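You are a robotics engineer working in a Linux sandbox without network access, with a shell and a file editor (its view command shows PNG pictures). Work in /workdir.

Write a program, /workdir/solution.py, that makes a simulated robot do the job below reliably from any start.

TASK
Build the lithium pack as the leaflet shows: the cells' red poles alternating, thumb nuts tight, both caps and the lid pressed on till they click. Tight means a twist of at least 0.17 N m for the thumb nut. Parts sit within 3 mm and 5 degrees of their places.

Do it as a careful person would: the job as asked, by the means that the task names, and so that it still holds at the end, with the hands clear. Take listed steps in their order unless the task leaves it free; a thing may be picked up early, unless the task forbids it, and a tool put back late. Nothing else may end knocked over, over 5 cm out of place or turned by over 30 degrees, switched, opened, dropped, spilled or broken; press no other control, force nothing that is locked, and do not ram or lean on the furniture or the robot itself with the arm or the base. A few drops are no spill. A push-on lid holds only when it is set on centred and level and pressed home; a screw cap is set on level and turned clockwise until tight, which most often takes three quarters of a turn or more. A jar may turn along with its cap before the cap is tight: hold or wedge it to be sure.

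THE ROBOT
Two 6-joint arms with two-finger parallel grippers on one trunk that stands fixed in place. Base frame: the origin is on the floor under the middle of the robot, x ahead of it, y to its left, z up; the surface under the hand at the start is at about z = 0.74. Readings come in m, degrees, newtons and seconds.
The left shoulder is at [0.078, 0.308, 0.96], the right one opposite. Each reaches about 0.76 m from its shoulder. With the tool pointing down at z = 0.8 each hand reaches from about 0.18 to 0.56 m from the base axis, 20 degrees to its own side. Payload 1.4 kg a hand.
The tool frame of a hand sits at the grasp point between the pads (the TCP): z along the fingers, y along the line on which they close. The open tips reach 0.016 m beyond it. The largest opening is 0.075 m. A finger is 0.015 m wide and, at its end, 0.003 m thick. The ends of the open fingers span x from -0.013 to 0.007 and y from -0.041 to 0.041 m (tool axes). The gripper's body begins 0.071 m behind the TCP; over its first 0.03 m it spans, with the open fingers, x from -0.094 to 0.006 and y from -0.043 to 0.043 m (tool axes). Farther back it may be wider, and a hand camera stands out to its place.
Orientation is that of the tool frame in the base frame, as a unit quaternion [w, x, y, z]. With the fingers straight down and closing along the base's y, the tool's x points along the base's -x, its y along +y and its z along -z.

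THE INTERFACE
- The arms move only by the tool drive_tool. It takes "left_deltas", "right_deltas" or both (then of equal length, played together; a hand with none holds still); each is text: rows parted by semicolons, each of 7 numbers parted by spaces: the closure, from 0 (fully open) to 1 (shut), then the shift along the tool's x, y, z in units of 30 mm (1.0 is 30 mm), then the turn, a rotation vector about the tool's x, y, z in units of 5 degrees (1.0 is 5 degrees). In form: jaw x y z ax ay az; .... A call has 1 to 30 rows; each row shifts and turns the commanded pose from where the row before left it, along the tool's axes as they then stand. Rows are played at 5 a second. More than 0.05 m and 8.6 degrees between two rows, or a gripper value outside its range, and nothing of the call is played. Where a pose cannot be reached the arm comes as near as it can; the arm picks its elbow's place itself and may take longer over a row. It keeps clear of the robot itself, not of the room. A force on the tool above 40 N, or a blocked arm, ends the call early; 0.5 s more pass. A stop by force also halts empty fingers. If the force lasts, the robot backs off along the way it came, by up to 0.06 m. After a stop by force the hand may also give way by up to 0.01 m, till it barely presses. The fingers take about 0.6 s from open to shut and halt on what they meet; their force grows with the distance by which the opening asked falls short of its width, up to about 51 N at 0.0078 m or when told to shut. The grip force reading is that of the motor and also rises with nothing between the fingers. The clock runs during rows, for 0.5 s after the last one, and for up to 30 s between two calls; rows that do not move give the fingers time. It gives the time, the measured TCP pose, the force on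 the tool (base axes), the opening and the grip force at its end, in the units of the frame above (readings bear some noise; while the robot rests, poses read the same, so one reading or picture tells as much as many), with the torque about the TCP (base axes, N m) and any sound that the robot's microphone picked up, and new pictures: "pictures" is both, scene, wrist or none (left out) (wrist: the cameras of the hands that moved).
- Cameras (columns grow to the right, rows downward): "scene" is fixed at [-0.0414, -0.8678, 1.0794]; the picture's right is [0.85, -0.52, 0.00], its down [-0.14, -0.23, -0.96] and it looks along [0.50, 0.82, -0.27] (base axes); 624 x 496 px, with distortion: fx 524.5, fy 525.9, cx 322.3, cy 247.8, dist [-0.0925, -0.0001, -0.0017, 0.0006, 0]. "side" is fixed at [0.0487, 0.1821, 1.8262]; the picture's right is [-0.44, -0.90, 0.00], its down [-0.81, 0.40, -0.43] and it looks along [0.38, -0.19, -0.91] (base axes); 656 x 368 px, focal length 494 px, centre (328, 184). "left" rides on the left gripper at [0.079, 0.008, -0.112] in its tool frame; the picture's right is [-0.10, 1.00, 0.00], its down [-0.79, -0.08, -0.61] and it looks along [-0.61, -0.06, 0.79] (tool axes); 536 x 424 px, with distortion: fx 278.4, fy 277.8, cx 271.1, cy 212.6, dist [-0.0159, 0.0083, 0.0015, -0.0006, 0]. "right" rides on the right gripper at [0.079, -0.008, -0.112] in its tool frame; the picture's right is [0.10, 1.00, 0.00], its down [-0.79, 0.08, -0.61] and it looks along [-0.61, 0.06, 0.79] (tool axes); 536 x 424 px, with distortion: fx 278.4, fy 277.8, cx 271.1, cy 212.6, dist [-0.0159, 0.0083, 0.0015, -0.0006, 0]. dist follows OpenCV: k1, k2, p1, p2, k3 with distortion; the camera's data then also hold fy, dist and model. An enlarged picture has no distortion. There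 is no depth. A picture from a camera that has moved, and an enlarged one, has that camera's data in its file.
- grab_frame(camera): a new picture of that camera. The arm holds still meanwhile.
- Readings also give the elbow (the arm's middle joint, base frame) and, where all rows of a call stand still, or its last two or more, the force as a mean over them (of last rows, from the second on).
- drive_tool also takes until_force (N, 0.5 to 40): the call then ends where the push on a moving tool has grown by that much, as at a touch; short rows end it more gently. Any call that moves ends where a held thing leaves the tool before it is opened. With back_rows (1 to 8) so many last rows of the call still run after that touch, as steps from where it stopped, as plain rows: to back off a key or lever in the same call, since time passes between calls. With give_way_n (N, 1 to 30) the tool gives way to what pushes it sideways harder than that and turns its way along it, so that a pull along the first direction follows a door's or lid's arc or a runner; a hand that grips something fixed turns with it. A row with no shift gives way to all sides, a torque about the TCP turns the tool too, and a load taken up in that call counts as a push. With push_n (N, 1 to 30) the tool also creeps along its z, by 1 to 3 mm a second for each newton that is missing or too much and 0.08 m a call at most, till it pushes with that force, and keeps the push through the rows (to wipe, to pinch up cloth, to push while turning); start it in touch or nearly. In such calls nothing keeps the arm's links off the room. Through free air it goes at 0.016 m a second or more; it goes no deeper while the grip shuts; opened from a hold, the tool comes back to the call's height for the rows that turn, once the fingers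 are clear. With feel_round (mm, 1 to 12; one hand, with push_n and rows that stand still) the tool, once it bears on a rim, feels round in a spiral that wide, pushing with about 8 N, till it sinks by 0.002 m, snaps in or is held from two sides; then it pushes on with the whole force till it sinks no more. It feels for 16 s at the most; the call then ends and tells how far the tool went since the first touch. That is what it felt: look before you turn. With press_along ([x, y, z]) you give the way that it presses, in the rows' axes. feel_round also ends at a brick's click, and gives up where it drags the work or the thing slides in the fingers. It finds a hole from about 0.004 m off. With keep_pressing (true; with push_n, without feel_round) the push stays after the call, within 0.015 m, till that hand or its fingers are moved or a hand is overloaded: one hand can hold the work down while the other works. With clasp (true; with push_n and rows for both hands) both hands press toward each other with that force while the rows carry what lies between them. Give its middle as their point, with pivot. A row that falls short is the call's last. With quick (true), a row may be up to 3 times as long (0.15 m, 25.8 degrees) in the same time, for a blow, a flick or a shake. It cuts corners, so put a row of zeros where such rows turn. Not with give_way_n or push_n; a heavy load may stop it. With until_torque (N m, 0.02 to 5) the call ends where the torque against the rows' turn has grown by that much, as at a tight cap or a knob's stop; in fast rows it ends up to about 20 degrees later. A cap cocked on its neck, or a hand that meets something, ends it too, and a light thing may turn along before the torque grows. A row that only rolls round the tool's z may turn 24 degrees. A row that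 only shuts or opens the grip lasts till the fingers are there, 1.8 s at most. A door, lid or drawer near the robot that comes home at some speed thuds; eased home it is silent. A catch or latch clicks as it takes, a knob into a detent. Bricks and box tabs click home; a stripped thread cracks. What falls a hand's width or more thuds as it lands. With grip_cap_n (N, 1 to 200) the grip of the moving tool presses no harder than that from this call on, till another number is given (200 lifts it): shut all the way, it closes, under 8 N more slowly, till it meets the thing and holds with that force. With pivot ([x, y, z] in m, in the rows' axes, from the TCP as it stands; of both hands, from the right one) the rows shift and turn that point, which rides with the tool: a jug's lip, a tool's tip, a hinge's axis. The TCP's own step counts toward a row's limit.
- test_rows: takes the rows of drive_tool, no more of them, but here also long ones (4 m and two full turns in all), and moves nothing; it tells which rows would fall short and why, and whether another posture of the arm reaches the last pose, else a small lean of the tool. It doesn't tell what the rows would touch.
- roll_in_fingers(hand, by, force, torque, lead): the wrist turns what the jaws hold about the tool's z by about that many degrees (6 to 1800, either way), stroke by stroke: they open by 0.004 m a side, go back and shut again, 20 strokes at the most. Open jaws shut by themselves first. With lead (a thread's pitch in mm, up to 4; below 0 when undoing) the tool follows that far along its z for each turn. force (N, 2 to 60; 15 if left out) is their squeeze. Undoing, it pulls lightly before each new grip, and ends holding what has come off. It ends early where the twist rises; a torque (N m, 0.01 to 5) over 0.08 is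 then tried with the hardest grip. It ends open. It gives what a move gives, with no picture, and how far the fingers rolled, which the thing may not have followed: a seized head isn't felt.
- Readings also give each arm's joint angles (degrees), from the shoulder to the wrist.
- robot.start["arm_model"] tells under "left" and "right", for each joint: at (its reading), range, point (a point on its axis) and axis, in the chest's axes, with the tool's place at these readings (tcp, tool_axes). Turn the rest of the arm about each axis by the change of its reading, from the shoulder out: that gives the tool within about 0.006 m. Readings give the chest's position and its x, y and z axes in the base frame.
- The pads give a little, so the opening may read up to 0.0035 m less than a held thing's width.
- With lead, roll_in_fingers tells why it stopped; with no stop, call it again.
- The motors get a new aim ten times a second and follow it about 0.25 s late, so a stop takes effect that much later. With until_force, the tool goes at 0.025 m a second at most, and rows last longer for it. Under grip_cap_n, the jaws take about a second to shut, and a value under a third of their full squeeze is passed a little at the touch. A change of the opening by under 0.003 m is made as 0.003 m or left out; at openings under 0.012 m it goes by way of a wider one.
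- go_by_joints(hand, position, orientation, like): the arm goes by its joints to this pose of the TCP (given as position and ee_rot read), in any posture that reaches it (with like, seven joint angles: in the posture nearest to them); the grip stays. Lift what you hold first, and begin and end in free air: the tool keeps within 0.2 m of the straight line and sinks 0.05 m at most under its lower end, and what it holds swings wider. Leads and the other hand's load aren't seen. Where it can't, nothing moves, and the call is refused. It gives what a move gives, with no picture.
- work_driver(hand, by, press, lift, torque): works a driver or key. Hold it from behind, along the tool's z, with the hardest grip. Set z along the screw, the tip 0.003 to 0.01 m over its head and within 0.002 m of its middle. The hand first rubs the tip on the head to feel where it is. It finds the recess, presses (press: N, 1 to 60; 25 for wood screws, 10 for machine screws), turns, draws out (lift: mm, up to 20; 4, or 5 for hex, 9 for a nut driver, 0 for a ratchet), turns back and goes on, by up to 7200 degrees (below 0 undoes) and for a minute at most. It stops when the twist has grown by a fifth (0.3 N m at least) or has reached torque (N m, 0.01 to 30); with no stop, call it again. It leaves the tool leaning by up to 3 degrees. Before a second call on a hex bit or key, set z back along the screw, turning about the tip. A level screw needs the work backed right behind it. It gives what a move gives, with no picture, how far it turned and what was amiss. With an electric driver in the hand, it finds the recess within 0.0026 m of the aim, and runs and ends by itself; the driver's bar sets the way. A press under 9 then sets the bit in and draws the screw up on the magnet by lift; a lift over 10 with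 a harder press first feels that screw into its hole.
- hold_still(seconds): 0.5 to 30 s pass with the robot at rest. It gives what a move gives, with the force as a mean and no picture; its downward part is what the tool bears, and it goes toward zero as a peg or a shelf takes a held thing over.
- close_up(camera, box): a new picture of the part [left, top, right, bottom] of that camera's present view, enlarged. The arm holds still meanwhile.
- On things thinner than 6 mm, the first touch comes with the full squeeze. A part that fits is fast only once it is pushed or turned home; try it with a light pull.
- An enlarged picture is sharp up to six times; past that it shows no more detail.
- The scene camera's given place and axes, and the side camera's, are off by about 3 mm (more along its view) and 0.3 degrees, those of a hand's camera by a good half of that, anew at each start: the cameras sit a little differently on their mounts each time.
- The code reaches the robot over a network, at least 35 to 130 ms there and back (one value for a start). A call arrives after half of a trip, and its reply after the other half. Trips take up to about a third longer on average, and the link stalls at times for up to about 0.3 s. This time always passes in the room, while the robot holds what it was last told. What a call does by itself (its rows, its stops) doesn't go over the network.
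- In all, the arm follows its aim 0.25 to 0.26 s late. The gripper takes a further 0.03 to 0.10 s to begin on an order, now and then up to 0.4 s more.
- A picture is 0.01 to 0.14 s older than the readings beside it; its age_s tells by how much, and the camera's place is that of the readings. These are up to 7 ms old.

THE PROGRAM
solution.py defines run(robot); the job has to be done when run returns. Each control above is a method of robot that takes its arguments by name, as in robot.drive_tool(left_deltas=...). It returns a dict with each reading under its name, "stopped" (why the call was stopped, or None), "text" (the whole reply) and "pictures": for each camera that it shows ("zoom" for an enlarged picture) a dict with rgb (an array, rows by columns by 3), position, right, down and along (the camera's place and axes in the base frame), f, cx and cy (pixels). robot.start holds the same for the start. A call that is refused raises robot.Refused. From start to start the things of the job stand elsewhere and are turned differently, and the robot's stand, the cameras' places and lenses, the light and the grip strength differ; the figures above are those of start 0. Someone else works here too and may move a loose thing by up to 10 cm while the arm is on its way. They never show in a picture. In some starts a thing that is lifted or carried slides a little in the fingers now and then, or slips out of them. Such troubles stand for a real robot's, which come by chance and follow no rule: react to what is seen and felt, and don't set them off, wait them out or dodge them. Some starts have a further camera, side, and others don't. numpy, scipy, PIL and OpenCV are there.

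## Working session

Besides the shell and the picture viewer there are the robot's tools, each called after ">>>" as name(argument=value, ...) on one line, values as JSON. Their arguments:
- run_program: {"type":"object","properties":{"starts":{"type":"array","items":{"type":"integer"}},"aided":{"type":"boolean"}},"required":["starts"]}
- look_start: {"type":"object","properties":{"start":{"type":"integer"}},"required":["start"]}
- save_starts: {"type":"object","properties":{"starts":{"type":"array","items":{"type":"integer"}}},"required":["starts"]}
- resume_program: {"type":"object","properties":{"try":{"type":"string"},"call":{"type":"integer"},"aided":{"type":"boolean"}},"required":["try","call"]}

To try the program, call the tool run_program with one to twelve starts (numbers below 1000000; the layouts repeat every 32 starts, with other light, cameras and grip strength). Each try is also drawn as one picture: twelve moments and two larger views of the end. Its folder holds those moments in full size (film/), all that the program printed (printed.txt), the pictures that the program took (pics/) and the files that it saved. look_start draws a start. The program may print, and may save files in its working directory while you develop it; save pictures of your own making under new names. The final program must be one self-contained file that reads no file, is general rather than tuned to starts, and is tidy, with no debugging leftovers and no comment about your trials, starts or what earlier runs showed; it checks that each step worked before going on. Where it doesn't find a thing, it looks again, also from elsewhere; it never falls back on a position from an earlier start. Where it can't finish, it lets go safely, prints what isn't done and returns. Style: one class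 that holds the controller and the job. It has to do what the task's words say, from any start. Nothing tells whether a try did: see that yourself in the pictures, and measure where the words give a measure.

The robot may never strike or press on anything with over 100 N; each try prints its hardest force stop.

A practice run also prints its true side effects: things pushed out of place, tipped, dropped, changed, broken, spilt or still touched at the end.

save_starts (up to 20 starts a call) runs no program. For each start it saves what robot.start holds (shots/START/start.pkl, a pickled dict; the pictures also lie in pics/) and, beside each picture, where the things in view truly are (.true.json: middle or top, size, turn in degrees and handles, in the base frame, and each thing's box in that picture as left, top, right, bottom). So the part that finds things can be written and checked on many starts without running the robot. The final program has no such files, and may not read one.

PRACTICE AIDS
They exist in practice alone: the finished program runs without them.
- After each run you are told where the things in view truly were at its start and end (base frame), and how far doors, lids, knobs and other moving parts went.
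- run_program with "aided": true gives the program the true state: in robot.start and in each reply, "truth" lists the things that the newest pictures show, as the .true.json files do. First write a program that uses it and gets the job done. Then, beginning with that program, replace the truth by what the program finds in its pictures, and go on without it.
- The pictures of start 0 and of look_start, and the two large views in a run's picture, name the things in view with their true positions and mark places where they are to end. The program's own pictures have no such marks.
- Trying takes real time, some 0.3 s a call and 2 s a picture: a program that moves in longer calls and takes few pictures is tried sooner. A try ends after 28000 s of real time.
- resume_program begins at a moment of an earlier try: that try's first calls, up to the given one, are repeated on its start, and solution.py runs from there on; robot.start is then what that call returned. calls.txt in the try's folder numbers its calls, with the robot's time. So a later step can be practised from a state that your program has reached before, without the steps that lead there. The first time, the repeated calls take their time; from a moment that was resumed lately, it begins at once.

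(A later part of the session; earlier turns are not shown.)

```bash
cd /workdir && cat src/10_head.py src/20_colour.py src/30_shapes.py src/35_job.py
```

```text
"""Builds the lithium pack of the leaflet, guided by the two hand cameras.

Every part has a solid model that is fitted to the edges in the pictures.  One Kalman
filter holds the parts' poses together with the arms' errors (joint offsets, sag, camera
mounts), so each picture tells both where the parts are and where the hand truly is.
The job is a list of transfers: choose a hand and a grasp, look, pick, line up, set down, check.
"""
from itertools import product
from operator import attrgetter
from types import SimpleNamespace as Record

import cv2
import numpy as np
from numpy.linalg import inv, norm, solve
from scipy.spatial.transform import Rotation

MM, DEG = 0.001, np.pi / 180
TABLE = 0.74
X, Y, Z = np.eye(3)


# ---------------------------------------------------------------- rigid motions

def rigid(shift=(0, 0, 0), turn=(0, 0, 0)):
    """4x4 poses from shifts and rotation vectors."""
    shift, turn = np.broadcast_arrays(np.asarray(shift, float), np.asarray(turn, float))
    pose = np.zeros(shift.shape[:-1] + (4, 4))
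    pose[..., :3, :3] = Rotation.from_rotvec(turn.reshape(-1, 3).copy()).as_matrix().reshape(shift.shape + (3,))
    pose[..., :3, 3], pose[..., 3, 3] = shift, 1
    return pose


def motion(step):
    return rigid(step[..., :3], step[..., 3:])


def twist(pose):
    """Shift and rotation vector of a pose; the inverse of motion()."""
    return np.r_[pose[:3, 3], Rotation.from_matrix(pose[:3, :3]).as_rotvec()]


def adjoint(pose):
    """Carries a small motion from a pose's own axes over to its parent's."""
    axes = pose[:3, :3]
    return np.block([[axes, np.cross(pose[:3, 3], axes.T).T], [0 * axes, axes]])


def apply(pose, points):
    return points @ np.swapaxes(pose[..., :3, :3], -1, -2) + pose[..., None, :3, 3]


def planar(x, y, z=0.0, yaw=0.0):
    return rigid(np.stack(np.broadcast_arrays(x, y, z), -1), np.multiply.outer(yaw, Z))


def heading(pose):
    return np.arctan2(pose[..., 1, 0], pose[..., 0, 0])


def raised(pose, height):
    return rigid(height * Z) @ pose


def blend(first, last, shares):
    """Poses on the straight way between two."""
    return first @ motion(np.multiply.outer(shares, twist(inv(first) @ last)))


def scatter(*sigmas):
    """A covariance from six standard deviations, in mm and degrees."""
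    return np.diag(np.square(np.array(sigmas) * np.repeat([MM, DEG], 3)))


def own_axes(pose, spread):
    """Turns a covariance from the room's axes to those of a pose."""
    axes = np.kron(np.eye(2), pose[:3, :3])
    return axes.T @ spread @ axes


# ---------------------------------------------------------------- the arm

DOWN = rigid(turn=np.pi * Y)
LINKS = [((0, 0, 0), Z), ((0.02, 0, 0), Y), ((0, 0, 0.264), Y), ((0.245, 0, 0.06), Y),
         ((0, 0, -0.074), X), ((0, 0, 0), Z)]
AXES = np.array([axis for _, axis in LINKS])
FLANGE = DOWN @ rigid((0.044, 0, 0.1663))
LIMITS = np.array([[-140, -80, -62, -178, -80, -118], [140, 118, 85, -2, 80, 118]]) * DEG
FARTHEST_AIMS = np.array([[-143, -83, -70, -178, -83, -117.7], [143, 118, 88, -2, 83, 117.7]]) * DEG
STIFFNESS = np.array([80, 75, 70, 15, 11, 11])


def chain(base, joints):
    """The frames of the six joints and, last, of the tool."""
    frames = [rigid(base)]
    for k, (shift, axis) in enumerate(LINKS):
        frames.append(frames[-1] @ rigid(shift, joints[..., k, None] * axis))
    return np.stack(frames[1:] + [frames[-1] @ FLANGE], -3)


def joints_for(base, pose):
    """Joint angles for a tool pose; they leave LIMITS where it is out of reach."""
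    wrist = pose @ inv(FLANGE)
    x, y, z = np.moveaxis(wrist[..., :3, 3] - base, -1, 0)
    swing = np.arctan2(y, x)
    ahead = np.cos(swing)[..., None] * wrist[..., 0, :3] + np.sin(swing)[..., None] * wrist[..., 1, :3]
    aside = np.cos(swing)[..., None] * wrist[..., 1, :3] - np.sin(swing)[..., None] * wrist[..., 0, :3]
    pitch = np.arctan2(ahead[..., 2], wrist[..., 2, 2])
    upper, fore, drop = norm(LINKS[2][0]), norm(LINKS[3][0]), norm(LINKS[4][0])
    out, up = np.hypot(x, y) - LINKS[1][0][0] + drop * np.sin(pitch), z + drop * np.cos(pitch)
    span = np.hypot(out, up)
    shoulder = np.arctan2(out, up) - np.arccos(np.clip((upper**2 + span**2 - fore**2) / (2 * upper * span), -1, 1))
    elbow = (np.arccos(np.clip((span**2 - upper**2 - fore**2) / (2 * upper * fore), -1, 1))
             - np.arctan2(LINKS[3][0][0], LINKS[3][0][2]))
    return np.stack([swing, shoulder, elbow, pitch - shoulder - elbow, -np.arcsin(np.clip(aside[..., 2], -1, 1)),
                     np.arctan2(aside[..., 0], aside[..., 1])], -1)


def leeway(joints):
    """How far the nearest joint is from its end."""
    return np.minimum(joints - LIMITS[0], LIMITS[1] - joints).min(-1)


def torques(frames, point, weight):
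    """What a weight at a point puts on each joint."""
    axes = (frames[..., :6, :3, :3] @ AXES[..., None])[..., 0]
    return -weight * np.cross(axes, point[..., None, :] - frames[..., :6, :3, 3])[..., 2]


def own_torques(frames):
    """What the arm's own weight puts on each joint."""
    at = frames[..., :3, 3]
    lumps = [((at[..., 1, :] + at[..., 2, :]) / 2, 8.8, 1), ((at[..., 2, :] + at[..., 3, :]) / 2, 6.9, 2),
             (at[..., 4, :] + 0.04 * frames[..., 4, :3, 0], 4.9, 3), (at[..., 5, :] - 0.065 * frames[..., 5, :3, 2], 8.8, 5)]
    return sum(torques(frames, point, weight) * (np.arange(6) <= last) for point, weight, last in lumps)


# ---------------------------------------------------------------- colours

# Paints as mixtures over (log red/green, log blue/green, log brightness), relative to the table: mean, spread.
COLOURS = {
    "table": [(0.00, 0.00, 0.00, 0.022, 0.03, 0.19), (0.04, -0.04, -0.32, 0.025, 0.035, 0.23)],
    "blue": [(-0.06, 0.21, -0.08, 0.04, 0.045, 0.2), (-0.18, 0.37, -0.17, 0.06, 0.06, 0.26), (-0.37, 0.53, -0.19, 0.08, 0.07, 0.26)],
    "red": [(0.35, 0.11, 0.08, 0.12, 0.035, 0.16), (0.85, 0.12, -0.05, 0.2, 0.05, 0.18), (0.70, 0.00, -0.53, 0.16, 0.05, 0.2)],
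    "dark": [(0.02, 0.01, -1.25, 0.03, 0.05, 0.26), (-0.02, 0.12, -0.86, 0.03, 0.045, 0.27), (-0.02, 0.13, -0.45, 0.03, 0.04, 0.2)],
    "yellow": [(0.17, -0.55, -0.29, 0.05, 0.08, 0.23), (0.15, -0.38, -0.35, 0.035, 0.07, 0.23), (0.03, -0.31, 0.05, 0.035, 0.08, 0.19)],
    "brown": [(0.36, -0.20, -0.28, 0.06, 0.035, 0.27), (0.47, -0.25, -0.54, 0.06, 0.04, 0.2), (0.20, -0.16, -0.25, 0.04, 0.045, 0.3)],
    "orange": [(0.62, -0.47, -0.19, 0.05, 0.06, 0.28), (0.53, -0.39, 0.04, 0.05, 0.07, 0.18)],
    "white": [(-0.04, 0.10, 0.25, 0.022, 0.03, 0.17), (0.00, 0.09, -0.12, 0.03, 0.03, 0.22)],
    "green": [(-0.18, 0.02, -0.61, 0.05, 0.06, 0.28), (-0.59, 0.02, -0.41, 0.14, 0.04, 0.2), (-0.44, -0.04, -0.81, 0.15, 0.04, 0.18)],
}
COLOURS["hole"] = COLOURS["dark"]
PAINTS = list(COLOURS)
LEVELS, DIMMEST, BRIGHTEST = 64, np.log(0.08), np.log(2.4)


def colour_table():
    """For each quantised colour, how well each paint explains it (0 to 1)."""
    level = DIMMEST + (np.arange(LEVELS, dtype=np.float32) + 0.5) / LEVELS * (BRIGHTEST - DIMMEST)
    red, green, blue = (axis.ravel() for axis in np.meshgrid(level, level, level, indexing="ij"))
    features = np.c_[red - green, blue - green, np.maximum(np.maximum(red, green), blue)].astype(np.float32)
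    odds = np.zeros((len(features), len(PAINTS)), np.float32)
    for k, paint in enumerate(PAINTS):
        for mean, spread in np.float32(COLOURS[paint]).reshape(-1, 2, 3):
            odds[:, k] += (1 + np.square((features - mean) / spread).sum(1) / 5) ** -4 / spread.prod()
    return (odds / (odds.max(1, keepdims=True) + 1)) ** 0.7


LIKENESS = colour_table()


def shades(rgb, table_colour):
    """Each pixel's row in LIKENESS."""
    level = np.log(np.arange(256)[:, None] / table_colour + np.exp(DIMMEST))
    level = np.clip((level - DIMMEST) / (BRIGHTEST - DIMMEST) * LEVELS, 0, LEVELS - 1).astype(np.int32)
    smooth = cv2.GaussianBlur(rgb, (0, 0), 0.7)
    return (level[smooth[..., 0], 0] * LEVELS + level[smooth[..., 1], 1]) * LEVELS + level[smooth[..., 2], 2]


# ---------------------------------------------------------------- shapes (mm; origin under the middle)

def prism(low, high, paint):
    """A convex solid between two polygons: corners, face planes, and edges with their two faces."""
    corners, n = np.vstack([low, high]) * MM, len(low)
    i, j = np.arange(n), np.roll(np.arange(n), -1)
    normals = np.vstack([np.cross(corners[j + n] - corners[i], corners[i + n] - corners[j]),
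                         np.cross(corners[i], corners[j]).sum(0), np.cross(corners[i + n], corners[j + n]).sum(0)])
    middles = np.vstack([(corners[i] + corners[j] + corners[i + n] + corners[j + n]) / 4, corners[0], corners[n]])
    normals *= (np.sign(((middles - corners.mean(0)) * normals).sum(1)) / norm(normals, axis=1))[:, None]
    edges = np.vstack([np.c_[i, j, i, 0 * i + n], np.c_[i + n, j + n, i, 0 * i + n + 1], np.c_[j, j + n, j, i]])
    facets = np.vstack([np.c_[i, j, j + n, i], np.c_[i, j + n, i + n, i], np.c_[0 * i, i, j, 0 * i + n],
                        np.c_[0 * i + n, i + n, j + n, 0 * i + n + 1]])
    return Record(corners=corners, normals=normals, offsets=(middles * normals).sum(1), edges=edges,
                  facets=facets, paint=PAINTS.index(paint))


def rectangle(x0, x1, y0, y1, z):
    return np.array([(x0, y0, z), (x1, y0, z), (x1, y1, z), (x0, y1, z)])


def block(dx, dy, z0, z1, paint, x=0, y=0, taper=0):
    return prism(*(rectangle(x - dx / 2 + t, x + dx / 2 - t, y - dy / 2 + t, y + dy / 2 - t, z)
                   for z, t in ((z0, 0), (z1, taper))), paint)


def drum(width, z0, z1, paint, x=0, y=0, taper=0, sides=24):
    angle = np.arange(sides) * 2 * np.pi / sides
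    return prism(*(np.c_[x + r * np.cos(angle), y + r * np.sin(angle), 0 * angle + z]
                   for z, r in ((z0, width / 2), (z1, width / 2 - taper))), paint)


def assemble(solids):
    """Joins solids into one shape, so that all its corners and edges are handled at once."""
    first = np.cumsum([0] + [len(s.corners) for s in solids])
    faces = np.cumsum([0] + [len(s.normals) for s in solids])
    return Record(solids=solids, first=first[:-1], corners=np.vstack([s.corners for s in solids]),
                  normals=np.vstack([s.normals for s in solids]), offsets=np.concatenate([s.offsets for s in solids]),
                  edges=np.vstack([s.edges + [c, c, f, f] for s, c, f in zip(solids, first, faces)]))


def skin(solids, count=90):
    """Points spread over the outer surface, as rows of place, normal, area and paint."""
    dice, rows = np.random.default_rng(0), []
    for paint in {s.paint for s in solids}:
        mine = [s for s in solids if s.paint == paint]
        facets = np.vstack([s.corners[s.facets[:, :3]] for s in mine])
        normals = np.vstack([s.normals[s.facets[:, 3]] for s in mine])
        areas = norm(np.cross(facets[:, 1] - facets[:, 0], facets[:, 2] - facets[:, 0]), axis=1) / 2
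        tries = 20 * count
        pick = dice.choice(len(areas), tries, p=areas / areas.sum())
        points = (dice.dirichlet(np.ones(3), tries)[..., None] * facets[pick]).sum(1)
        off = points + 0.6 * MM * normals[pick]
        outer = np.flatnonzero(~np.any([(off @ s.normals.T < s.offsets).all(1) for s in solids], 0))
        area = areas.sum() * len(outer) / tries
        kept = outer[:int(np.clip(area / 1e-4, count / 3, 3 * count)) if len(solids) > 4 else 2 * count]
        rows.append(np.c_[points[kept], normals[pick[kept]], np.full((len(kept), 2), [area / len(kept), paint])])
    return np.vstack(rows)


def case_solids():
    solids = [block(188, 90, 4, 5, "dark")]
    for side in (-1, 1):
        for dx, dy, x, y in ((195.2, 4, 0, side * 46.6), (4, 89.2, side * 95.6, 0)):
            solids += [block(dx, dy, 1.2, 67, "dark", x, y), block(dx, dy, 67, 68, "dark", x, y, taper=1)]
        solids += [block(203, 3.9, 54, 57.5, "dark", 0, side * 50.55), block(3.9, 97.2, 54, 57.5, "dark", side * 99.55)]
        for x in BAYS:
            solids += [block(37, 4.1, 3, 66.7, "dark", x, side * 42.55), block(37, 4.1, 66.7, 68, "dark", x, side * 42.55, 1.3)]
    for k, x in enumerate(BAYS):
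        solids += [block(30, 0.5, 17.7, 45.7, ("red", "dark")[k % 2], x, -48.85), block(16.6, 0.1, 29.7, 33.7, "white", x, -49.15)]
        solids += [block(4, 0.1, 23.4, 40, "white", x, -49.16)] * (k % 2 == 0)
    return solids


def cell_solids():
    solids = [block(36, 80, 1.5, 100, "blue"), block(32, 75.6, 100, 100.5, "white")]
    for side, paint in ((-1, "red"), (1, "dark")):
        solids += [block(29.6, 26.7, 100.5, 102.5, paint, 0, side * 24.5), drum(17, 102.5, 105, "white", 0, side * 25),
                   drum(6, 105, 115, "white", 0, side * 25, sides=12)]
    return solids


def cap_solids(paint):
    return [drum(7.4, 0, 0.05, "hole", sides=16), drum(22, 0.8, 18.5, paint), drum(22, 18.5, 21, paint, taper=1), drum(20, 21, 22, paint, taper=2.5)]


def gripper_solids(opening):
    """The fingers and the part of the body that the hand camera sees."""
    half, solids = opening / MM / 2, []
    for side in (-1, 1):
        cuts = [rectangle(back, front, side * (half + inner), side * (half + outer), z) for back, front, inner, outer, z in
                ((-7, 5.2, 0.4, 3.25, 15.65), (-30.7, 5.7, 1.15, 7.5, -11), (-73.7, 6, 4.9, 26.6, -58))]
        solids += [prism(cuts[0], cuts[1], "dark"), prism(cuts[1], cuts[2], "dark")]
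    return solids + [block(106, max(2 * half + 52, 96), -125, -57, "dark", -45)]


BAYS = (-75, -25, 25, 75)
SOLIDS = {
    "case": case_solids(),
    "cell": cell_solids(),
    "rack": [block(168, 100, 0.5, 8, "brown")] + [block(6, 96, 8, 20, "brown", x + dx) for x in (-55, 0, 55) for dx in (-10, 10)],
    "lid": [block(79.4, 14.4, 87.3, 111, "green")],
    "spacer": [block(12, 88, 0, 62, "yellow")] + [block(8, 5.7, 62, 62.05, "dark", 0, y) for y in range(-36, 37, 9)],
    "bar": [block(72.4, 20.3, 0.5, 2, "brown"), block(17, 20.5, 2, 12.5, "orange"), block(17, 20.5, 12.5, 14, "orange", taper=1.5)]
    + [drum(7, 2, 2.05, "table", x, sides=16) for x in (-25, 25)],
    "nut": [drum(15, 1, 13, "yellow"), drum(21.5, 13, 24, "yellow")],
    "red cap": cap_solids("red"),
    "black cap": cap_solids("dark"),
    "body": [block(330, 900, 785, 836, "dark")],
}
# How a kind is first spotted: its telling paints, the place of that patch and the patch's radius.
SIGNS = {"case": ("dark", (0, 0, 40), 50), "cell": ("red", (0, -24.5, 102.5), 14), "rack": ("yellow", (0, 0, 50), 50),
         "lid": ("green", (0, 0, 100), 22), "spacer": ("yellow", (0, 0, 35), 30), "bar": ("orange", (0, 0, 10), 10),
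         "nut": ("yellow", (0, 0, 16), 11), "red cap": ("red", (0, 0, 12), 11), "black cap": ("dark", (0, 0, 12), 11)}
LOST_SIGNS = SIGNS | {"cell": ("blue", (0, 0, 50), 40), "bar": ("orange brown", (0, 0, 7), 16)}
# What stands in the way of a hand: boxes of length, width, foot, top, x and y.
BOXES = {
    "case": [(203, 12, 0, 68, 0, y) for y in (-46.5, 46.5)] + [(8, 105, 0, 68, x, 0) for x in (-97.5, 97.5)],
    "cell": [(36, 80, 0, 104, 0, 0)] + [(6, 6, 104, 115, 0, y) for y in (-25, 25)],
    "rack": [(168, 100, 0, 20, 0, 0)],
    "lid": [(205, 107, 0, 87, 0, 0), (80, 14, 87, 111, 0, 0)],
    "spacer": [(12, 88, 0, 62, 0, 0)],
    "bar": [(72, 20, 0, 2, 0, 0), (17, 20, 2, 14, 0, 0)],
    "nut": [(20, 20, 0, 24, 0, 0)],
    "red cap": [(20, 20, 0, 22, 0, 0)],
    "black cap": [(20, 20, 0, 22, 0, 0)],
    "pack": [(203, 105, 0, 68, 0, 0), (186, 80, 68, 135, 0, 0)],
    "body": [(340, 920, 530, 856, 0, 0), (120, 120, 700, 1700, 0, 0)] + [(120, 120, 800, 1400, 60, y) for y in (-300, 300)],
}
# How high a fallen part lies on other things.
DECKS = {"rack": 10, "cell": 105, "lid": 87}
ROUND = ("nut", "red cap", "black cap")
SMALL = ROUND + ("bar",)
TOPPLING = SMALL + ("spacer", "cell")


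def hand_balls(opening):
    """The hand as balls in the tool frame, like the camera's SIGHT: rows of centre and radius."""
    half, balls = opening / MM / 2, []
    for z, back, thick in ((14, -7, 3.5), (8, -12, 4), (0, -19, 5), (-10, -28, 7), (-22, -39, 12), (-36, -52, 17), (-52, -68, 24)):
        for x in np.linspace(6 - thick / 2, back + thick / 2, 3 if z > -5 else 4):
            balls += [(x, side * (half + thick / 2), z, thick / 2) for side in (-1, 1)]
    balls += [(x, side * (half + out + more), z, radius) for x, out, z, radius in ((-72, 8, -50, 7), (-88, 10, -55, 6))
              for side in (-1, 1) for more in (0, 11)]
    wide = max(half + 12, 32)
    balls += [(x, y, -80, 16) for x in (-80, -55, -30, -8) for y in np.linspace(-wide, wide, 4)]
    balls += [(-44, 0, z, 36) for z in (-115, -150, -185)] + [(x, 0, -125, 8) for x in (10, 30, 50, 70)] + [(90, 0, -122, 20)]
    return np.array(balls) * MM


CORE = np.array([[0, 0, 0.008, 0]])
WRIST = np.array([(0, 0, 0, 42), (55, 0, -70, 34), (80, 0, -70, 34)]) * MM
SIGHT = np.linspace((0.079, 0, -0.112, 0.004), (0.012, 0, -0.002, 0.004), 12)


def box_points(boxes):
    """A held thing as points along the edges of its boxes."""
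    points = []
    for dx, dy, z0, z1, x, y in boxes:
        steps = [np.linspace(a, b, int((b - a) / 25) + 2) for a, b in ((x - dx / 2, x + dx / 2), (y - dy / 2, y + dy / 2), (z0, z1))]
        points += [p for p in product(*steps) if sum(v in (s[0], s[-1]) for v, s in zip(p, steps)) >= 2]
    return np.array(points) * MM


BOUNDS = {kind: np.percentile(box_points(boxes), (0, 100), 0) for kind, boxes in BOXES.items()}


def footprint(kind, poses):
    """The middle and the half edges of the box round a kind, seen from above."""
    low, high = BOUNDS[kind]
    return apply(poses, (low + high)[None] / 2)[..., 0, :2], poses[..., :2, :3] * (high - low) / 2


def apart(kind, poses, other_kind, other_pose):
    """The gap between two footprints; below zero where they overlap."""
    (middle, edges), (other_middle, other_edges) = footprint(kind, poses), footprint(other_kind, other_pose)
    ways = np.concatenate(np.broadcast_arrays(poses[..., :2, :3], other_pose[:2, :3]), -1)
    edges = np.concatenate(np.broadcast_arrays(edges, other_edges), -1)
    gaps = abs((middle - other_middle)[..., None, :] @ ways)[..., 0, :] - abs(np.swapaxes(edges, -1, -2) @ ways).sum(-2)
    return np.where(norm(ways, axis=-2) > 0.5, gaps, -np.inf).max(-1)
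# ---------------------------------------------------------------- the pack, and how its parts are gripped

STOCK = {"case": 1, "rack": 1, "cell": 4, "lid": 1, "spacer": 3, "bar": 3, "nut": 6, "red cap": 1, "black cap": 1}
FLOOR, STUD_SPAN = 5, 61
STUDS = np.array([[0, -25, 105], [0, 25, 105]]) * MM
# The leaflet's steps: kind, and x, y, z (mm) and yaw in the case.  The marks are on its -y wall, with + at the -x end.
LEAFLET = ([("spacer", x, 0, FLOOR, 0) for x in (-50, 0, 50)]
           + [("cell", x, 0, FLOOR, yaw) for x, yaw in ((-75, 0), (25, 0), (-25, 180), (75, 180))]
           + [("bar", x, y, FLOOR + 105, 0) for x, y in ((-50, 25), (0, -25), (50, 25))]
           + [("nut", x, y, FLOOR + 107, 0) for x, y in ((-75, 25), (-25, 25), (-25, -25), (25, -25), (25, 25), (75, 25))]
           + [("red cap", -75, -25, FLOOR + 105, 0), ("black cap", 75, -25, FLOOR + 105, 0), ("lid", 0, 0, 57.5, 0)])


def toppled(kind, turn):
    """The pose of a kind that has turned over and lies on the origin."""
    corners = apply(rigid(turn=turn * DEG), assemble(SOLIDS[kind]).corners)
    low, high = corners.min(0), corners.max(0)
    return rigid(-np.r_[(low + high)[:2] / 2, low[2]], turn * DEG)


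def resting(sides, tip, bite, tilts, rest=np.eye(4)):
    """One way for a kind to rest, with grasps on its sides (yaw, width, cost, x, y) at the fingertips' height and bite."""
    grasps = []
    for (yaw, width, cost, x, y), tilt in product(sides, np.array(tilts) * DEG):
        height = tip + bite / 2 * np.cos(tilt) + max(5 * np.sin(tilt), -7 * np.sin(tilt))
        pose = inv(rest) @ planar(x * MM, y * MM, height * MM, yaw * DEG) @ rigid(turn=-tilt * Y) @ DOWN @ rigid((bite / 2 - 16) * MM * Z)
        grasps.append((pose, width * MM, cost))
    return Record(rest=rest, grasps=grasps, bite=bite * MM, middle=rigid((tip + bite / 2) * MM * Z))


def grip(turns, upright, *fallen, gap=5, entry=0, rise=0, weight=0.0, skews=((0, 0),)):
    """How a kind is handled.  A grasp that suits two of its rests turns it from one to the other.

    It looks the same in so many turns.  The fingers open by gap on each side.  Its seat takes it from entry
    above, and it clears the pack at rise.  Where it is hard to reach, the closing fingers may skew and lean it."""
    poses, widths, costs = map(np.array, zip(*(grasp for way in (upright, *fallen) for grasp in way.grasps)))
    rests = {way.rest.tobytes(): way.rest for way in (upright, *fallen)}
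    return Record(poses=poses, widths=widths, costs=costs, rests=np.array(list(rests.values())), hinged=widths == STUD_SPAN * MM,
                  turns=planar(0, 0, 0, np.arange(turns) * 2 * np.pi / turns), bite=upright.bite, gap=gap * MM,
                  entry=entry * MM, rise=max(entry + 10, rise) * MM, weight=weight,
                  skews=[upright.middle @ rigid(turn=skew * DEG * Z) @ rigid(turn=lean * DEG * Y) @ inv(upright.middle) for skew, lean in skews])


def opening_for(kind, width, skew=np.eye(4)):
    """How far the fingers open for a grasp."""
    return min(WIDEST, width + 2 * GRIPS[kind].gap + abs(twist(skew)[3:]) @ [0, 0.034, 0.063])


def round_grip(kind, width, length, tip, bite, middle, entry):
    sides, lying = [(0, width, 0, 0, 0)], toppled(kind, 90 * Y)
    return grip(24, resting(sides, tip, bite, ROLLING),
                resting([(yaw, width, 0, middle, 0) for yaw in (0, 180)], (width - bite) / 2, bite, (0, 25), lying),
                resting([(yaw, length, 1, 0, 0) for yaw in (90, -90)], 4, 13, (0,), lying),
                resting(sides, bite - 6.5, bite, (-38, 52), toppled(kind, 180 * Y)), entry=entry)


def fallen_cell():
    """A cell on its edge is gripped as usual.  Lying flat it is too wide for the fingers, which hinge it up by its studs."""
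    for flip in planar(0, 0, 0, np.array([0, np.pi])):
        on_edge, flat = toppled("cell", 90 * X) @ flip, toppled("cell", 90 * Y) @ flip
        yield resting([(yaw, 36, 1, 0, 0) for yaw in (90, -90)], 53, 27, (0, 25), on_edge)
        yield resting([(0, STUD_SPAN, 0, 56.5, 0)], 9, 12, (0, -20, -35), flat)
        yield resting([(180, STUD_SPAN, 0, 57.5, 0)], 8, 12, (48,), flat)


def lies_flat(poses):
    return abs(poses[..., 2, 0]) > 0.7


WIDEST, LIFT, RELAY = 0.075, 0.012, 5
TILTS = (-20, 0, 10, 20, 30, 40, 52)
ROLLING = TILTS + (-45, -38, 45)
GRIPS = {
    "case": grip(2, resting([(yaw, 8, 0, 97.5, 0) for yaw in (90, -90)] + [(yaw, 12, 1, x, 46.5) for yaw in (0, 180) for x in (-25, 25)],
                            48, 20, (0, 15, 30)), gap=8),
    "spacer": grip(2, resting([(90, 12, 0, 0, 0)], 42, 20, ROLLING),
                   resting([(yaw, 62, 0, 0, 0) for yaw in (90, -90)], 2, 9, (-38, 0, 25, 45, 52), toppled("spacer", 90 * Y)),
                   resting([], 68, 20, (), toppled("spacer", 90 * X)), gap=7, entry=64),
    "cell": grip(1, resting([(yaw, 36, abs(y) / 5, 0, y) for yaw in (90, -90) for y in (0, -22, 22)], 73, 27, ROLLING), *fallen_cell(),
                 gap=4, entry=64, rise=120, weight=5.7, skews=list(product((0, 20, -20), (0, 10, -10, 20, -20)))),
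    "bar": grip(2, resting([(90, 17, 0, 0, 0), (0, 20.5, 2.5, 0, 0)], 3.5, 10, ROLLING),
                resting([(yaw, 13.5, 0, 0, 0) for yaw in (0, 180)], 5, 12, (0, 20, 40), toppled("bar", 90 * X)),
                resting([(90, 72.4, 2, 0, 0)], 6, 12, (-38, 0, 52), toppled("bar", 180 * X)),
                entry=10, skews=[(skew, 0) for skew in (0, 20, -20)]),
    "nut": round_grip("nut", 21.5, 23.5, 15, 9, 6, entry=8),
    "red cap": round_grip("red cap", 22, 22, 8, 14, -1, entry=10),
    "black cap": round_grip("black cap", 22, 22, 8, 14, -1, entry=10),
    "lid": grip(2, resting([(0, 14.4, 0, 0, 0)], 90, 21, TILTS[1:] + (60,)), gap=7, entry=11, rise=85, weight=1.5,
                skews=[(skew, 0) for skew in (0, 20, -20, 35, -35, 50, -50)]),
}
CLICKING, TIGHT, HOVER = ("red cap", "black cap", "lid"), 0.22, 0.006
ROUND_ABOUT = [radius * MM * np.array([np.cos(2.4 * k), np.sin(2.4 * k), 0])
               for k, radius in enumerate((0, 0, 1.2, 1.2, 1.2, 2, 2, 2, 2.6, 2.6))]
ON_NUT = raised(GRIPS["nut"].poses[TILTS.index(0)], 1.5 * MM)
```

```bash
cd /workdir && cat src/40_picture.py; sed -n 1,250p src/60_class.py
```

```text
# ---------------------------------------------------------------- pictures

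def project(lens, points):
    return points[..., :2] / np.maximum(points[..., 2:], 1e-3) * lens[:2] + lens[2:]


def pick(image, pixels):
    """An image's values at the nearest pixels, and which of them lie inside it."""
    column, row = np.moveaxis(np.rint(np.clip(pixels, -9, 9999)).astype(np.int32), -1, 0)
    height, width = image.shape[:2]
    inside = (column >= 0) & (column < width) & (row >= 0) & (row < height)
    return image[np.clip(row, 0, height - 1), np.clip(column, 0, width - 1)], inside


def render(lens, window, items, scale=1):
    """Casts rays at (shape, pose) items: owner, paint and inverse depth of each pixel of a window."""
    lens, (low, high) = lens * scale, np.ceil(np.multiply(window, scale)).astype(int)
    size = tuple(high - low)[::-1]
    scene = Record(low=low, scale=scale, owner=np.full(size, -1, np.int8), paint=np.zeros(size, np.int8), near=np.zeros(size, np.float32))
    columns, rows = (((np.arange(low[k], high[k]) - lens[2 + k]) / lens[k]).astype(np.float32) for k in (0, 1))
    for number, (shape, pose) in enumerate(items):
        pixels = np.clip(project(lens, apply(pose, shape.corners)) - low, -1, 9999)
        starts = np.maximum(np.minimum.reduceat(pixels, shape.first).astype(int), 0)
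        ends = np.minimum(np.maximum.reduceat(pixels, shape.first).astype(int) + 1, high - low)
        for k in np.flatnonzero((ends > starts).all(1)):
            solid, (x0, y0), (x1, y1) = shape.solids[k], starts[k], ends[k]
            normals = solid.normals @ pose[:3, :3].T
            offsets = solid.offsets + normals @ pose[:3, 3] + 1e-9
            slopes = (normals / offsets[:, None]).astype(np.float32)[..., None, None]
            near = slopes[:, 0] * columns[x0:x1] + (slopes[:, 1] * rows[y0:y1, None] + slopes[:, 2])
            enter, leave = near[offsets < 0].min(0, initial=1e3), near[offsets > 0].max(0, initial=0)
            box = np.s_[y0:y1, x0:x1]
            hit = (enter >= leave) & (enter > scene.near[box])
            scene.near[box][hit], scene.owner[box][hit], scene.paint[box][hit] = enter[hit], number, solid.paint
    return scene


def outline(view, shape, pose, scene, blocked, reach):
    """Points on a shape's visible edges, with their normals in the picture and the paints on both sides.

    The shape is the scene's first item.  A point is sharp where the paint changes across it."""
    facing = shape.normals @ inv(pose)[:3, 3] > shape.offsets
    left, right = facing[shape.edges[:, 2]], facing[shape.edges[:, 3]]
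    crease = (shape.normals[shape.edges[:, 2]] * shape.normals[shape.edges[:, 3]]).sum(1) < 0.85
    edges = shape.edges[(left != right) | (left & crease)]
    pixels = project(view.lens, apply(pose, shape.corners))
    along = pixels[edges[:, 1]] - pixels[edges[:, 0]]
    length = norm(along, axis=1) + 1e-9
    counts = np.clip(np.rint(length / 5), 1, 100).astype(int) * (length > 1)
    which = np.repeat(np.arange(len(edges)), counts)
    share = ((np.arange(len(which)) - np.repeat(np.cumsum(counts) - counts, counts) + 0.5) / counts[which])[:, None]
    points = shape.corners[edges[which, 0]] * (1 - share) + shape.corners[edges[which, 1]] * share
    normals = along[which, ::-1] * [-1, 1] / length[which, None]
    seen = apply(pose, points)
    pixels = project(view.lens, seen)[:, None]
    across = (pixels + SIDES[:, None] * max(1, reach / 8) * normals[:, None]) * scene.scale - scene.low
    beside = pixels * scene.scale - scene.low + [[-1.1], [1.1]] * normals[:, None]
    paints, inside = pick(scene.paint, across)
    sharp = np.ptp(pick(scene.paint, beside)[0], axis=1) > 0
    keep = (inside.all(1) & (pick(scene.owner, beside)[0] == 0).any(1) & (sharp | (np.ptp(paints[:, 2:6], axis=1) == 0))
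            & (pick(scene.near, beside)[0].min(1) * (seen[:, 2] * (1 - 1.5 / scene.scale / view.lens[0]) - 0.4 * MM) < 1)
            & ~pick(blocked, pixels + [[-reach - 1], [0], [reach + 1]] * normals[:, None])[0].any(1))
    return Record(points=points[keep], normals=normals[keep], paints=paints[keep], sharp=sharp[keep])


SIDES = np.array([-4.3, -3.3, -2.3, -1.3, 1.3, 2.3, 3.3, 4.3])
NEARNESS = np.array([0.15, 0.25, 0.3, 0.3])


def find_edges(view, marks, pose, reach):
    """Where the picture's edge lies along each normal (pixels), and whether one was found.

    The paints choose the edge, and the steepest change of colour near it gives its exact place."""
    pixels, normals = project(view.lens, apply(pose, marks.points))[:, None], marks.normals[:, None]
    step = max(1, reach / 8)
    half = int(np.ceil(reach / step))
    profile = pick(view.shades, pixels + np.arange(-half - 4, half + 5)[:, None] * step * normals)[0]
    profile = profile[:, np.arange(2 * half + 1)[:, None] + np.rint(SIDES).astype(int) + 4]
    likeness = LIKENESS[profile, marks.paints[:, None]]
    inner = np.maximum(marks.paints[:, 3], marks.paints[:, 4])[:, None, None]
    likeness = np.where(marks.paints[:, None] == 0, (likeness + 1 - LIKENESS[profile, inner]) / 2, likeness)
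    merit = (likeness[..., :4] @ NEARNESS) * (likeness[..., 4:] @ NEARNESS[::-1]) * (1 - np.linspace(-0.5, 0.5, 2 * half + 1)**2)
    chosen = marks.sharp & (merit.max(1) > 0.25)
    found, shift = chosen | (reach < 4), chosen * (merit.argmax(1) - half) * step
    fine = np.arange(-4, 4.1, 0.5)
    line = pixels + (shift[:, None] + fine * step)[..., None] * normals
    colours = sum(cv2.remap(view.rgb, (line + side * normals[..., ::-1] * [1, -1]).astype(np.float32), None,
                            cv2.INTER_LINEAR, borderMode=cv2.BORDER_REPLICATE) for side in (-1.5, -0.5, 0.5, 1.5)) / 4
    slope, fine = norm(colours[:, 2:] - colours[:, :-2], axis=2), fine[1:-1]
    row, peak = np.arange(len(slope)), (slope * np.exp(-fine**2 / 12))[:, 1:-1].argmax(1) + 1
    for _ in range(2):
        peak = np.clip(peak + np.sign(slope[row, peak + 1] - slope[row, peak - 1]).astype(int)
                       * (slope[row, peak] < np.maximum(slope[row, peak + 1], slope[row, peak - 1])), 1, len(fine) - 2)
    before, top, after = slope[row, peak - 1], slope[row, peak], slope[row, peak + 1]
    found &= (top >= before) & (top >= after) & (top > np.where(marks.sharp, 9, 4))
    shift = shift + step * (fine[peak] + 0.25 * (before - after) / np.minimum(before - 2 * top + after, -1e-6))
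    return shift + (pixels * normals).sum((1, 2)), found


def agreement(view, points, poses, blocked):
    """How many pixels a thing explains at each pose, less those it contradicts, and how many it covers."""
    seen = apply(poses, points[:, :3])
    eyes = -(poses[..., None, :3, 3] @ poses[..., :3, :3])[..., 0, :]
    facing = np.maximum(eyes @ points[:, 3:6].T - (points[:, :3] * points[:, 3:6]).sum(1), 0)
    shade, inside = pick(np.where(blocked, -1, view.shades), project(view.lens, seen))
    area = facing * points[:, 6] * view.lens[0]**2 / np.maximum(seen[..., 2], 0.03)**3
    covered = area * (inside & (shade >= 0))
    return (covered * (LIKENESS[shade, points[:, 7].astype(int)] - 0.4)).sum(-1), covered.sum(-1), area.sum(-1)


def best_step(merit, spread, count=500):
    """The small motion of most merit, by ever narrower random sampling within a covariance."""
    dice = np.random.default_rng(0)
    values, vectors = np.linalg.eigh(spread)
    basis, best = vectors * np.sqrt(np.maximum(values, 0)), np.zeros((1, 6))
    for width in (1, 0.35, 0.15, 0.07, 0.03):
        tries = np.vstack([best, best[dice.integers(len(best), size=count)] + width * dice.normal(size=(count, 6))])
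        scores = merit(tries @ basis.T)
        best, count = tries[np.argsort(-scores + 0.004 * abs(scores) * np.square(tries).sum(1))[:12]], 160
    return basis @ best[0]


# ---------------------------------------------------------------- the controller and the job

ON_TABLE = scatter(0, 0, 0.25, 0.1, 0.1, 0)
OFFSETS, PLAY, SAG, STAND, MOUNT = (slice(k, k + 6) for k in range(0, 30, 6))
ARM_ERRORS = np.r_[np.array([0.3, 0.5, 0.35, 4, 1.3, 3.2, 0.06, 0.08, 0.05, 0.08, 0.08, 0.1, 0, 0.02, 0.05, 0.08, 0.17, 0]) * DEG,
                   np.sqrt(np.diag(scatter(20, 6, 4, 0.17, 0.55, 0.28))), np.sqrt(np.diag(scatter(1.3, 1.3, 2.2, 0.2, 0.2, 0.2)))]
USUAL_SAG, USUAL_STAND = np.array([[0, 0.08, 0.07, 0.7, 1.06, 0], [0, 0, 0, 0, -0.88, 0]]) * DEG
BACKLASH = np.array([0.12, 0, 0, 0, 0.05, 0.02]) * DEG
# Viewpoints of the left hand (x, y, z, yaw, outward tilt); the right hand's are mirrored.
VIEWPOINTS = [(0.25, 0.10, 1.00, -10, -8), (0.33, 0.11, 1.00, -20, 14), (0.34, 0.27, 0.98, -100, 0), (0.38, 0.38, 1.00, 10, 16),
              (0.33, 0.27, 0.98, 80, 0), (0.25, 0.42, 1.00, 25, -8)]
PARKED = (0.20, 0.50, 1.00, 50, 0)
by_cost = attrgetter("cost")


class PackBuilder:
    def __init__(self, robot):
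        self.robot = robot
        self.shapes = {kind: assemble(solids) for kind, solids in SOLIDS.items()}
        self.skins = {kind: skin(solids) for kind, solids in SOLIDS.items()}
        self.hands = [self.new_hand(name, number) for number, name in enumerate(("left", "right"))]
        kinds = [kind for kind, count in STOCK.items() for _ in range(count)]
        self.things = [Record(name=f"{kind} {k}", kind=kind, parent=None, pose=np.eye(4), known=False, lost=False, trace=None, misses=0,
                              columns=slice(60 + 6 * k, 66 + 6 * k)) for k, kind in enumerate(kinds)]
        self.case, self.rack = self.things[:2]
        self.body = Record(name="body", kind="body", parent=None, pose=np.eye(4))
        self.covariance = np.zeros((60 + 6 * len(kinds),) * 2)
        self.seats = [Record(name=f"{kind} at ({x}, {y})", kind=kind, pose=planar(x * MM, y * MM, z * MM, yaw * DEG),
                             part=None, fast=False, done=False) for kind, x, y, z, yaw in LEAFLET]
        self.table, self.clicked, self.tried, self.dice = None, False, [], np.random.default_rng(0)
        self.doubt_arms()

    def new_hand(self, name, number):
        start = self.robot.start
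        points = np.array(start["arm_model"][name]["point"]) + start["chest position"]
        hand = Record(name=name, side=1 - 2 * number, base=np.r_[points[0, :2], points[1, 2]], parent=None, held=None,
                      columns=slice(30 * number, 30 * number + 30), errors=np.zeros(30), lash=np.zeros(6), trim=np.zeros(6), weight=0.0,
                      aim=self.reading(start, name), opening=start[name + "_opening"], jaw=0.0, white=None,
                      posture=start[name + "_joint angles"], adrift=False)
        hand.mount = inv(hand.aim) @ self.picture_pose(start["pictures"][name])
        hand.joints = hand.wanted = joints_for(hand.base, hand.aim)
        return hand

    @staticmethod
    def reading(reply, name):
        return rigid(reply[name + "_position"], Rotation.from_quat(np.roll(reply[name + "_ee_rot"], -1)).as_rotvec())

    @staticmethod
    def picture_pose(picture):
        axes = np.c_[picture["right"], picture["down"], picture["along"]]
        return rigid(picture["position"], Rotation.from_matrix(axes).as_rotvec())

    def of_kind(self, kind):
        return [thing for thing in self.things if thing.kind == kind]

    # ------------------------------------------------------------ the filter

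    def doubt_arms(self):
        """Starts the arms' errors afresh: large in each joint, but small at the tool in a usual pose."""
        self.covariance[:] = 0
        for hand in self.hands:
            hand.errors[:] = 0
            hand.errors[SAG], hand.errors[STAND] = USUAL_SAG, USUAL_STAND
            self.covariance[hand.columns, hand.columns] = np.diag(ARM_ERRORS**2)
            now, hand.joints = hand.joints, joints_for(hand.base, rigid(hand.base + [0.32, 0, -0.1]) @ DOWN)
            self.refresh(hand)
            rows = (adjoint(inv(hand.pose)) @ hand.jacobian)[:3]
            shared = self.covariance @ rows.T
            self.covariance -= shared @ solve(rows @ shared + np.eye(3) * (2 * MM)**2, shared.T)
            self.joints_now(hand, now)

    def loads(self, hand, joints):
        """The torques on the joints from the arm itself, and from what the hand bears."""
        frames = chain(hand.base, joints)
        middle = apply(hand.held.pose, np.array([[0, 0, 0.05]])) if hand.held else np.zeros((1, 3))
        return own_torques(frames), torques(frames, apply(frames[..., 6, :, :], middle)[..., 0, :], hand.weight)

    def bend(self, hand, joints):
        """By how much the true joint angles exceed their readings."""
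        return hand.errors[OFFSETS] + hand.errors[PLAY] + hand.lash + hand.errors[SAG] * sum(self.loads(hand, joints))

    @staticmethod
    def stand(hand):
        return rigid(hand.base) @ motion(hand.errors[STAND]) @ rigid(-hand.base)

    def refresh(self, hand):
        """Works out the true tool and camera poses, and how they depend on the arm's errors."""
        frames = self.stand(hand) @ chain(hand.base, hand.joints + self.bend(hand, hand.joints))
        hand.pose, hand.camera = frames[6], frames[6] @ hand.mount @ motion(hand.errors[MOUNT])
        axes = (frames[:6, :3, :3] @ AXES[..., None])[..., 0]
        screws = np.c_[np.cross(frames[:6, :3, 3], axes), axes].T
        hand.jacobian = np.zeros((6, len(self.covariance)))
        hand.jacobian[:, hand.columns][:, :24] = np.c_[screws, screws, screws * sum(self.loads(hand, hand.joints)),
                                                       adjoint(rigid(hand.base))]

    def joints_now(self, hand, joints):
        """Takes in new joint readings; the play in the joints is the less known the more they moved."""
        moved = abs(joints - hand.joints)
        kept = np.exp(-moved.sum() / 0.6 - moved / (1.0 * DEG))
        columns = np.arange(len(self.covariance))[hand.columns][PLAY]
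        hand.errors[PLAY] *= kept
        self.covariance[columns] *= kept[:, None]
        self.covariance[:, columns] *= kept
        self.covariance[columns, columns] += (1 - kept**2) * ARM_ERRORS[PLAY]**2
        hand.lash = np.clip(hand.lash + hand.joints - joints, -BACKLASH, BACKLASH)
        hand.joints = joints
        self.refresh(hand)

    def world(self, thing):
        return self.world(thing.parent) @ thing.pose if thing.parent else thing.pose

    def jacobian(self, thing):
        """How a thing's place in the world depends on the filter's state."""
        if hasattr(thing, "jacobian"):
            return thing.jacobian
        rows = self.jacobian(thing.parent).copy() if thing.parent else np.zeros((6, len(self.covariance)))
        if thing.columns:
            rows[:, thing.columns] = adjoint(self.world(thing))
        return rows

    def attach(self, thing, parent, pose, spread):
        """Gives a thing a new parent (the table, a hand, the rack or the case) and pose on it."""
        thing.parent, thing.pose, thing.known, thing.misses = parent, pose, True, 0
        self.covariance[thing.columns] = self.covariance[:, thing.columns] = 0
        self.loosen(thing, spread)

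    def hand_over(self, thing, parent, ideal, kept, spread, frame=np.eye(4)):
        """Passes a thing to a new parent.  Seen at a frame on it, only the kept parts of its offset from an ideal pose remain."""
        place = self.world(thing) @ frame
        offset = twist(inv((self.world(parent) if parent else np.eye(4)) @ ideal @ frame) @ place) * kept
        change = np.eye(len(self.covariance))
        change[thing.columns] = (adjoint(frame) @ np.diag(kept) @ adjoint(inv(place))
                                 @ (self.jacobian(thing) - (self.jacobian(parent) if parent else 0)))
        self.covariance = change @ self.covariance @ change.T
        thing.parent, thing.pose = parent, ideal @ frame @ motion(offset) @ inv(frame)
        self.loosen(thing, adjoint(frame) @ spread @ adjoint(frame).T)

    def loosen(self, thing, spread):
        free = np.r_[np.ones(5), thing.kind not in ROUND]
        self.covariance[thing.columns, thing.columns] += spread * np.outer(free, free)

    def foresee(self, hand, thing):
        """A thing's pose in the camera, with its dependence on the state."""
        rows = self.jacobian(thing) - hand.jacobian
        rows[:, hand.columns][:, MOUNT] -= adjoint(hand.camera)
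        return inv(hand.camera) @ self.world(thing), adjoint(inv(self.world(thing))) @ rows

    def correct(self, rows, fit):
        """Updates the whole state by one thing's fit."""
        shared = self.covariance @ rows.T
        gain = shared @ inv(np.eye(6) + fit.information @ rows @ shared)
        change = gain @ fit.pull
        self.covariance -= gain @ fit.information @ shared.T
        self.covariance = (self.covariance + self.covariance.T) / 2
        for thing in self.things:
            thing.pose = thing.pose @ motion(change[thing.columns])
        for hand in self.hands:
            hand.errors += change[hand.columns]
            self.refresh(hand)

    # ------------------------------------------------------------ seeing

    def take_picture(self, hand, box=None):
        if box is None:
            picture = self.robot.grab_frame(camera=hand.name)["pictures"][hand.name]
        else:
            picture = self.robot.close_up(camera=hand.name, box=[int(v) for v in box])["pictures"]["zoom"]
        return self.develop(hand, picture)

    def develop(self, hand, picture):
        rgb, lens = picture["rgb"], np.array([picture["f"], picture.get("fy", picture["f"]), picture["cx"] - 0.5, picture["cy"] - 0.5])
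        if "dist" in picture:
            matrix = np.array([[lens[0], 0, lens[2]], [0, lens[1], lens[3]], [0, 0, 1]])
            rgb = cv2.undistort(rgb, matrix, np.array(picture["dist"], float))
        return Record(hand=hand, lens=lens, rgb=rgb.astype(np.float32), raw=rgb, opening=hand.opening, seen=[],
                      whole=(np.zeros(2, int), np.array(rgb.shape[1::-1])),
                      joints=joints_for(hand.base, self.picture_pose(picture) @ inv(hand.mount)))

    def prepare(self, view):
        """Sorts a picture's colours and masks out the gripper."""
        hand = view.hand
        self.joints_now(hand, view.joints)
        view.shades = shades(view.raw, hand.white)
        view.gripper = assemble(gripper_solids(view.opening))
        items = [(view.gripper, inv(hand.camera) @ hand.pose)] + self.items(view, [hand.held] if hand.held else [])
        view.blocked = self.widen(render(view.lens, view.whole, items).owner == 0, 3 + view.lens[0] / 280)

    @staticmethod
    def widen(mask, pixels):
        return cv2.dilate(mask.astype(np.uint8), np.ones((2 * int(pixels) + 1,) * 2, np.uint8)) > 0

    def items(self, view, things):
        return [(self.shapes[thing.kind], inv(view.hand.camera) @ self.world(thing)) for thing in things]

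    def others(self, thing=None):
        """The known things but for this one and what rides on it."""
        return [t for t in self.things if t.known and t is not thing and (thing is None or t.parent is not thing)]

    def riders(self, thing):
        return [t for t in self.things if t.parent is thing]

    def surface(self, thing, company):
        """The skin of a thing together with that of others, in its axes."""
        parts = [self.skins[thing.kind]]
        for other in company:
            points, pose = self.skins[other.kind], inv(self.world(thing)) @ self.world(other)
            parts.append(np.c_[apply(pose, points[:, :3]), points[:, 3:6] @ pose[:3, :3].T, points[:, 6:]])
        return np.vstack(parts)

    def marks(self, view, thing, pose, reach):
        """The outline of a thing at a pose, as far as nothing hides it."""
        if thing.kind == "fingers":
            shape, around, blocked = view.gripper, [], np.zeros_like(view.blocked)
            blocked[int(view.lens[3]) + 25:] = True
        else:
            shape, blocked = self.shapes[thing.kind], view.blocked
            around = [(self.shapes[t.kind], pose @ t.pose) for t in self.riders(thing)] + self.items(view, self.others(thing) + [self.body])
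        pixels = project(view.lens, apply(pose, shape.corners))
        low, high = np.clip([pixels.min(0) - 7 - reach, pixels.max(0) + 8 + reach], 1, view.whole[1] - 1).astype(int)
        if (high - low).min() < 12:
            return None
        scene = render(view.lens, (low, high), [(shape, pose)] + around, 2 if view.lens[0] < 500 else 1)
        marks = outline(view, shape, pose, scene, blocked, reach)
        marks.pose = pose
        return marks if marks.sharp.sum() >= 6 else None

    def align(self, view, thing, guess, spread, step, reach):
        """Fits a thing's edges to the picture, starting a small motion away from its guessed pose."""
        marks, size = None, np.diag([1, 1, 1] + [0.7 * norm(np.ptp(self.shapes.get(thing.kind, view.gripper).corners, axis=0))] * 3)
        for reach in [r for r in (16, 10, 6) if r < 1.3 * reach] + [4, 3]:
            pose = guess @ motion(step)
            if marks is None or norm(size @ twist(inv(marks.pose) @ pose)) * view.lens[0] > 2.5 * pose[2, 3] or reach == 4 < marks.reach / 2:
                marks = self.marks(view, thing, pose, reach)
                if marks is None:
                    return None
                marks.reach = reach
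            target, found = find_edges(view, marks, pose, reach)
            for _ in range(3):
                pose = guess @ motion(step)
                seen = apply(pose, marks.points)
                error = target - (project(view.lens, seen) * marks.normals).sum(1)
                slope = marks.normals * view.lens[:2] / seen[:, 2:]
                slope = np.c_[slope, -(slope * seen[:, :2]).sum(1) / seen[:, 2]] @ pose[:3, :3]
                slope = np.c_[slope, np.cross(marks.points, slope)]
                weight = found / (1 + (error * 5 / reach)**2) / (reach / 6)**2 * min(1, 16 / max(found.sum(), 1))
                information = slope.T @ (slope * weight[:, None])
                pull = information @ step + slope.T @ (weight * error)
                step = spread @ solve(np.eye(6) + information @ spread, pull)
        blur = inv(np.eye(6) + information @ scatter(0.1, 0.1, 0.15, 0.15, 0.15, 0.1))
        close = found & (abs(error) < 0.9 + 0.2 * MM * view.lens[0] / seen[:, 2])
```

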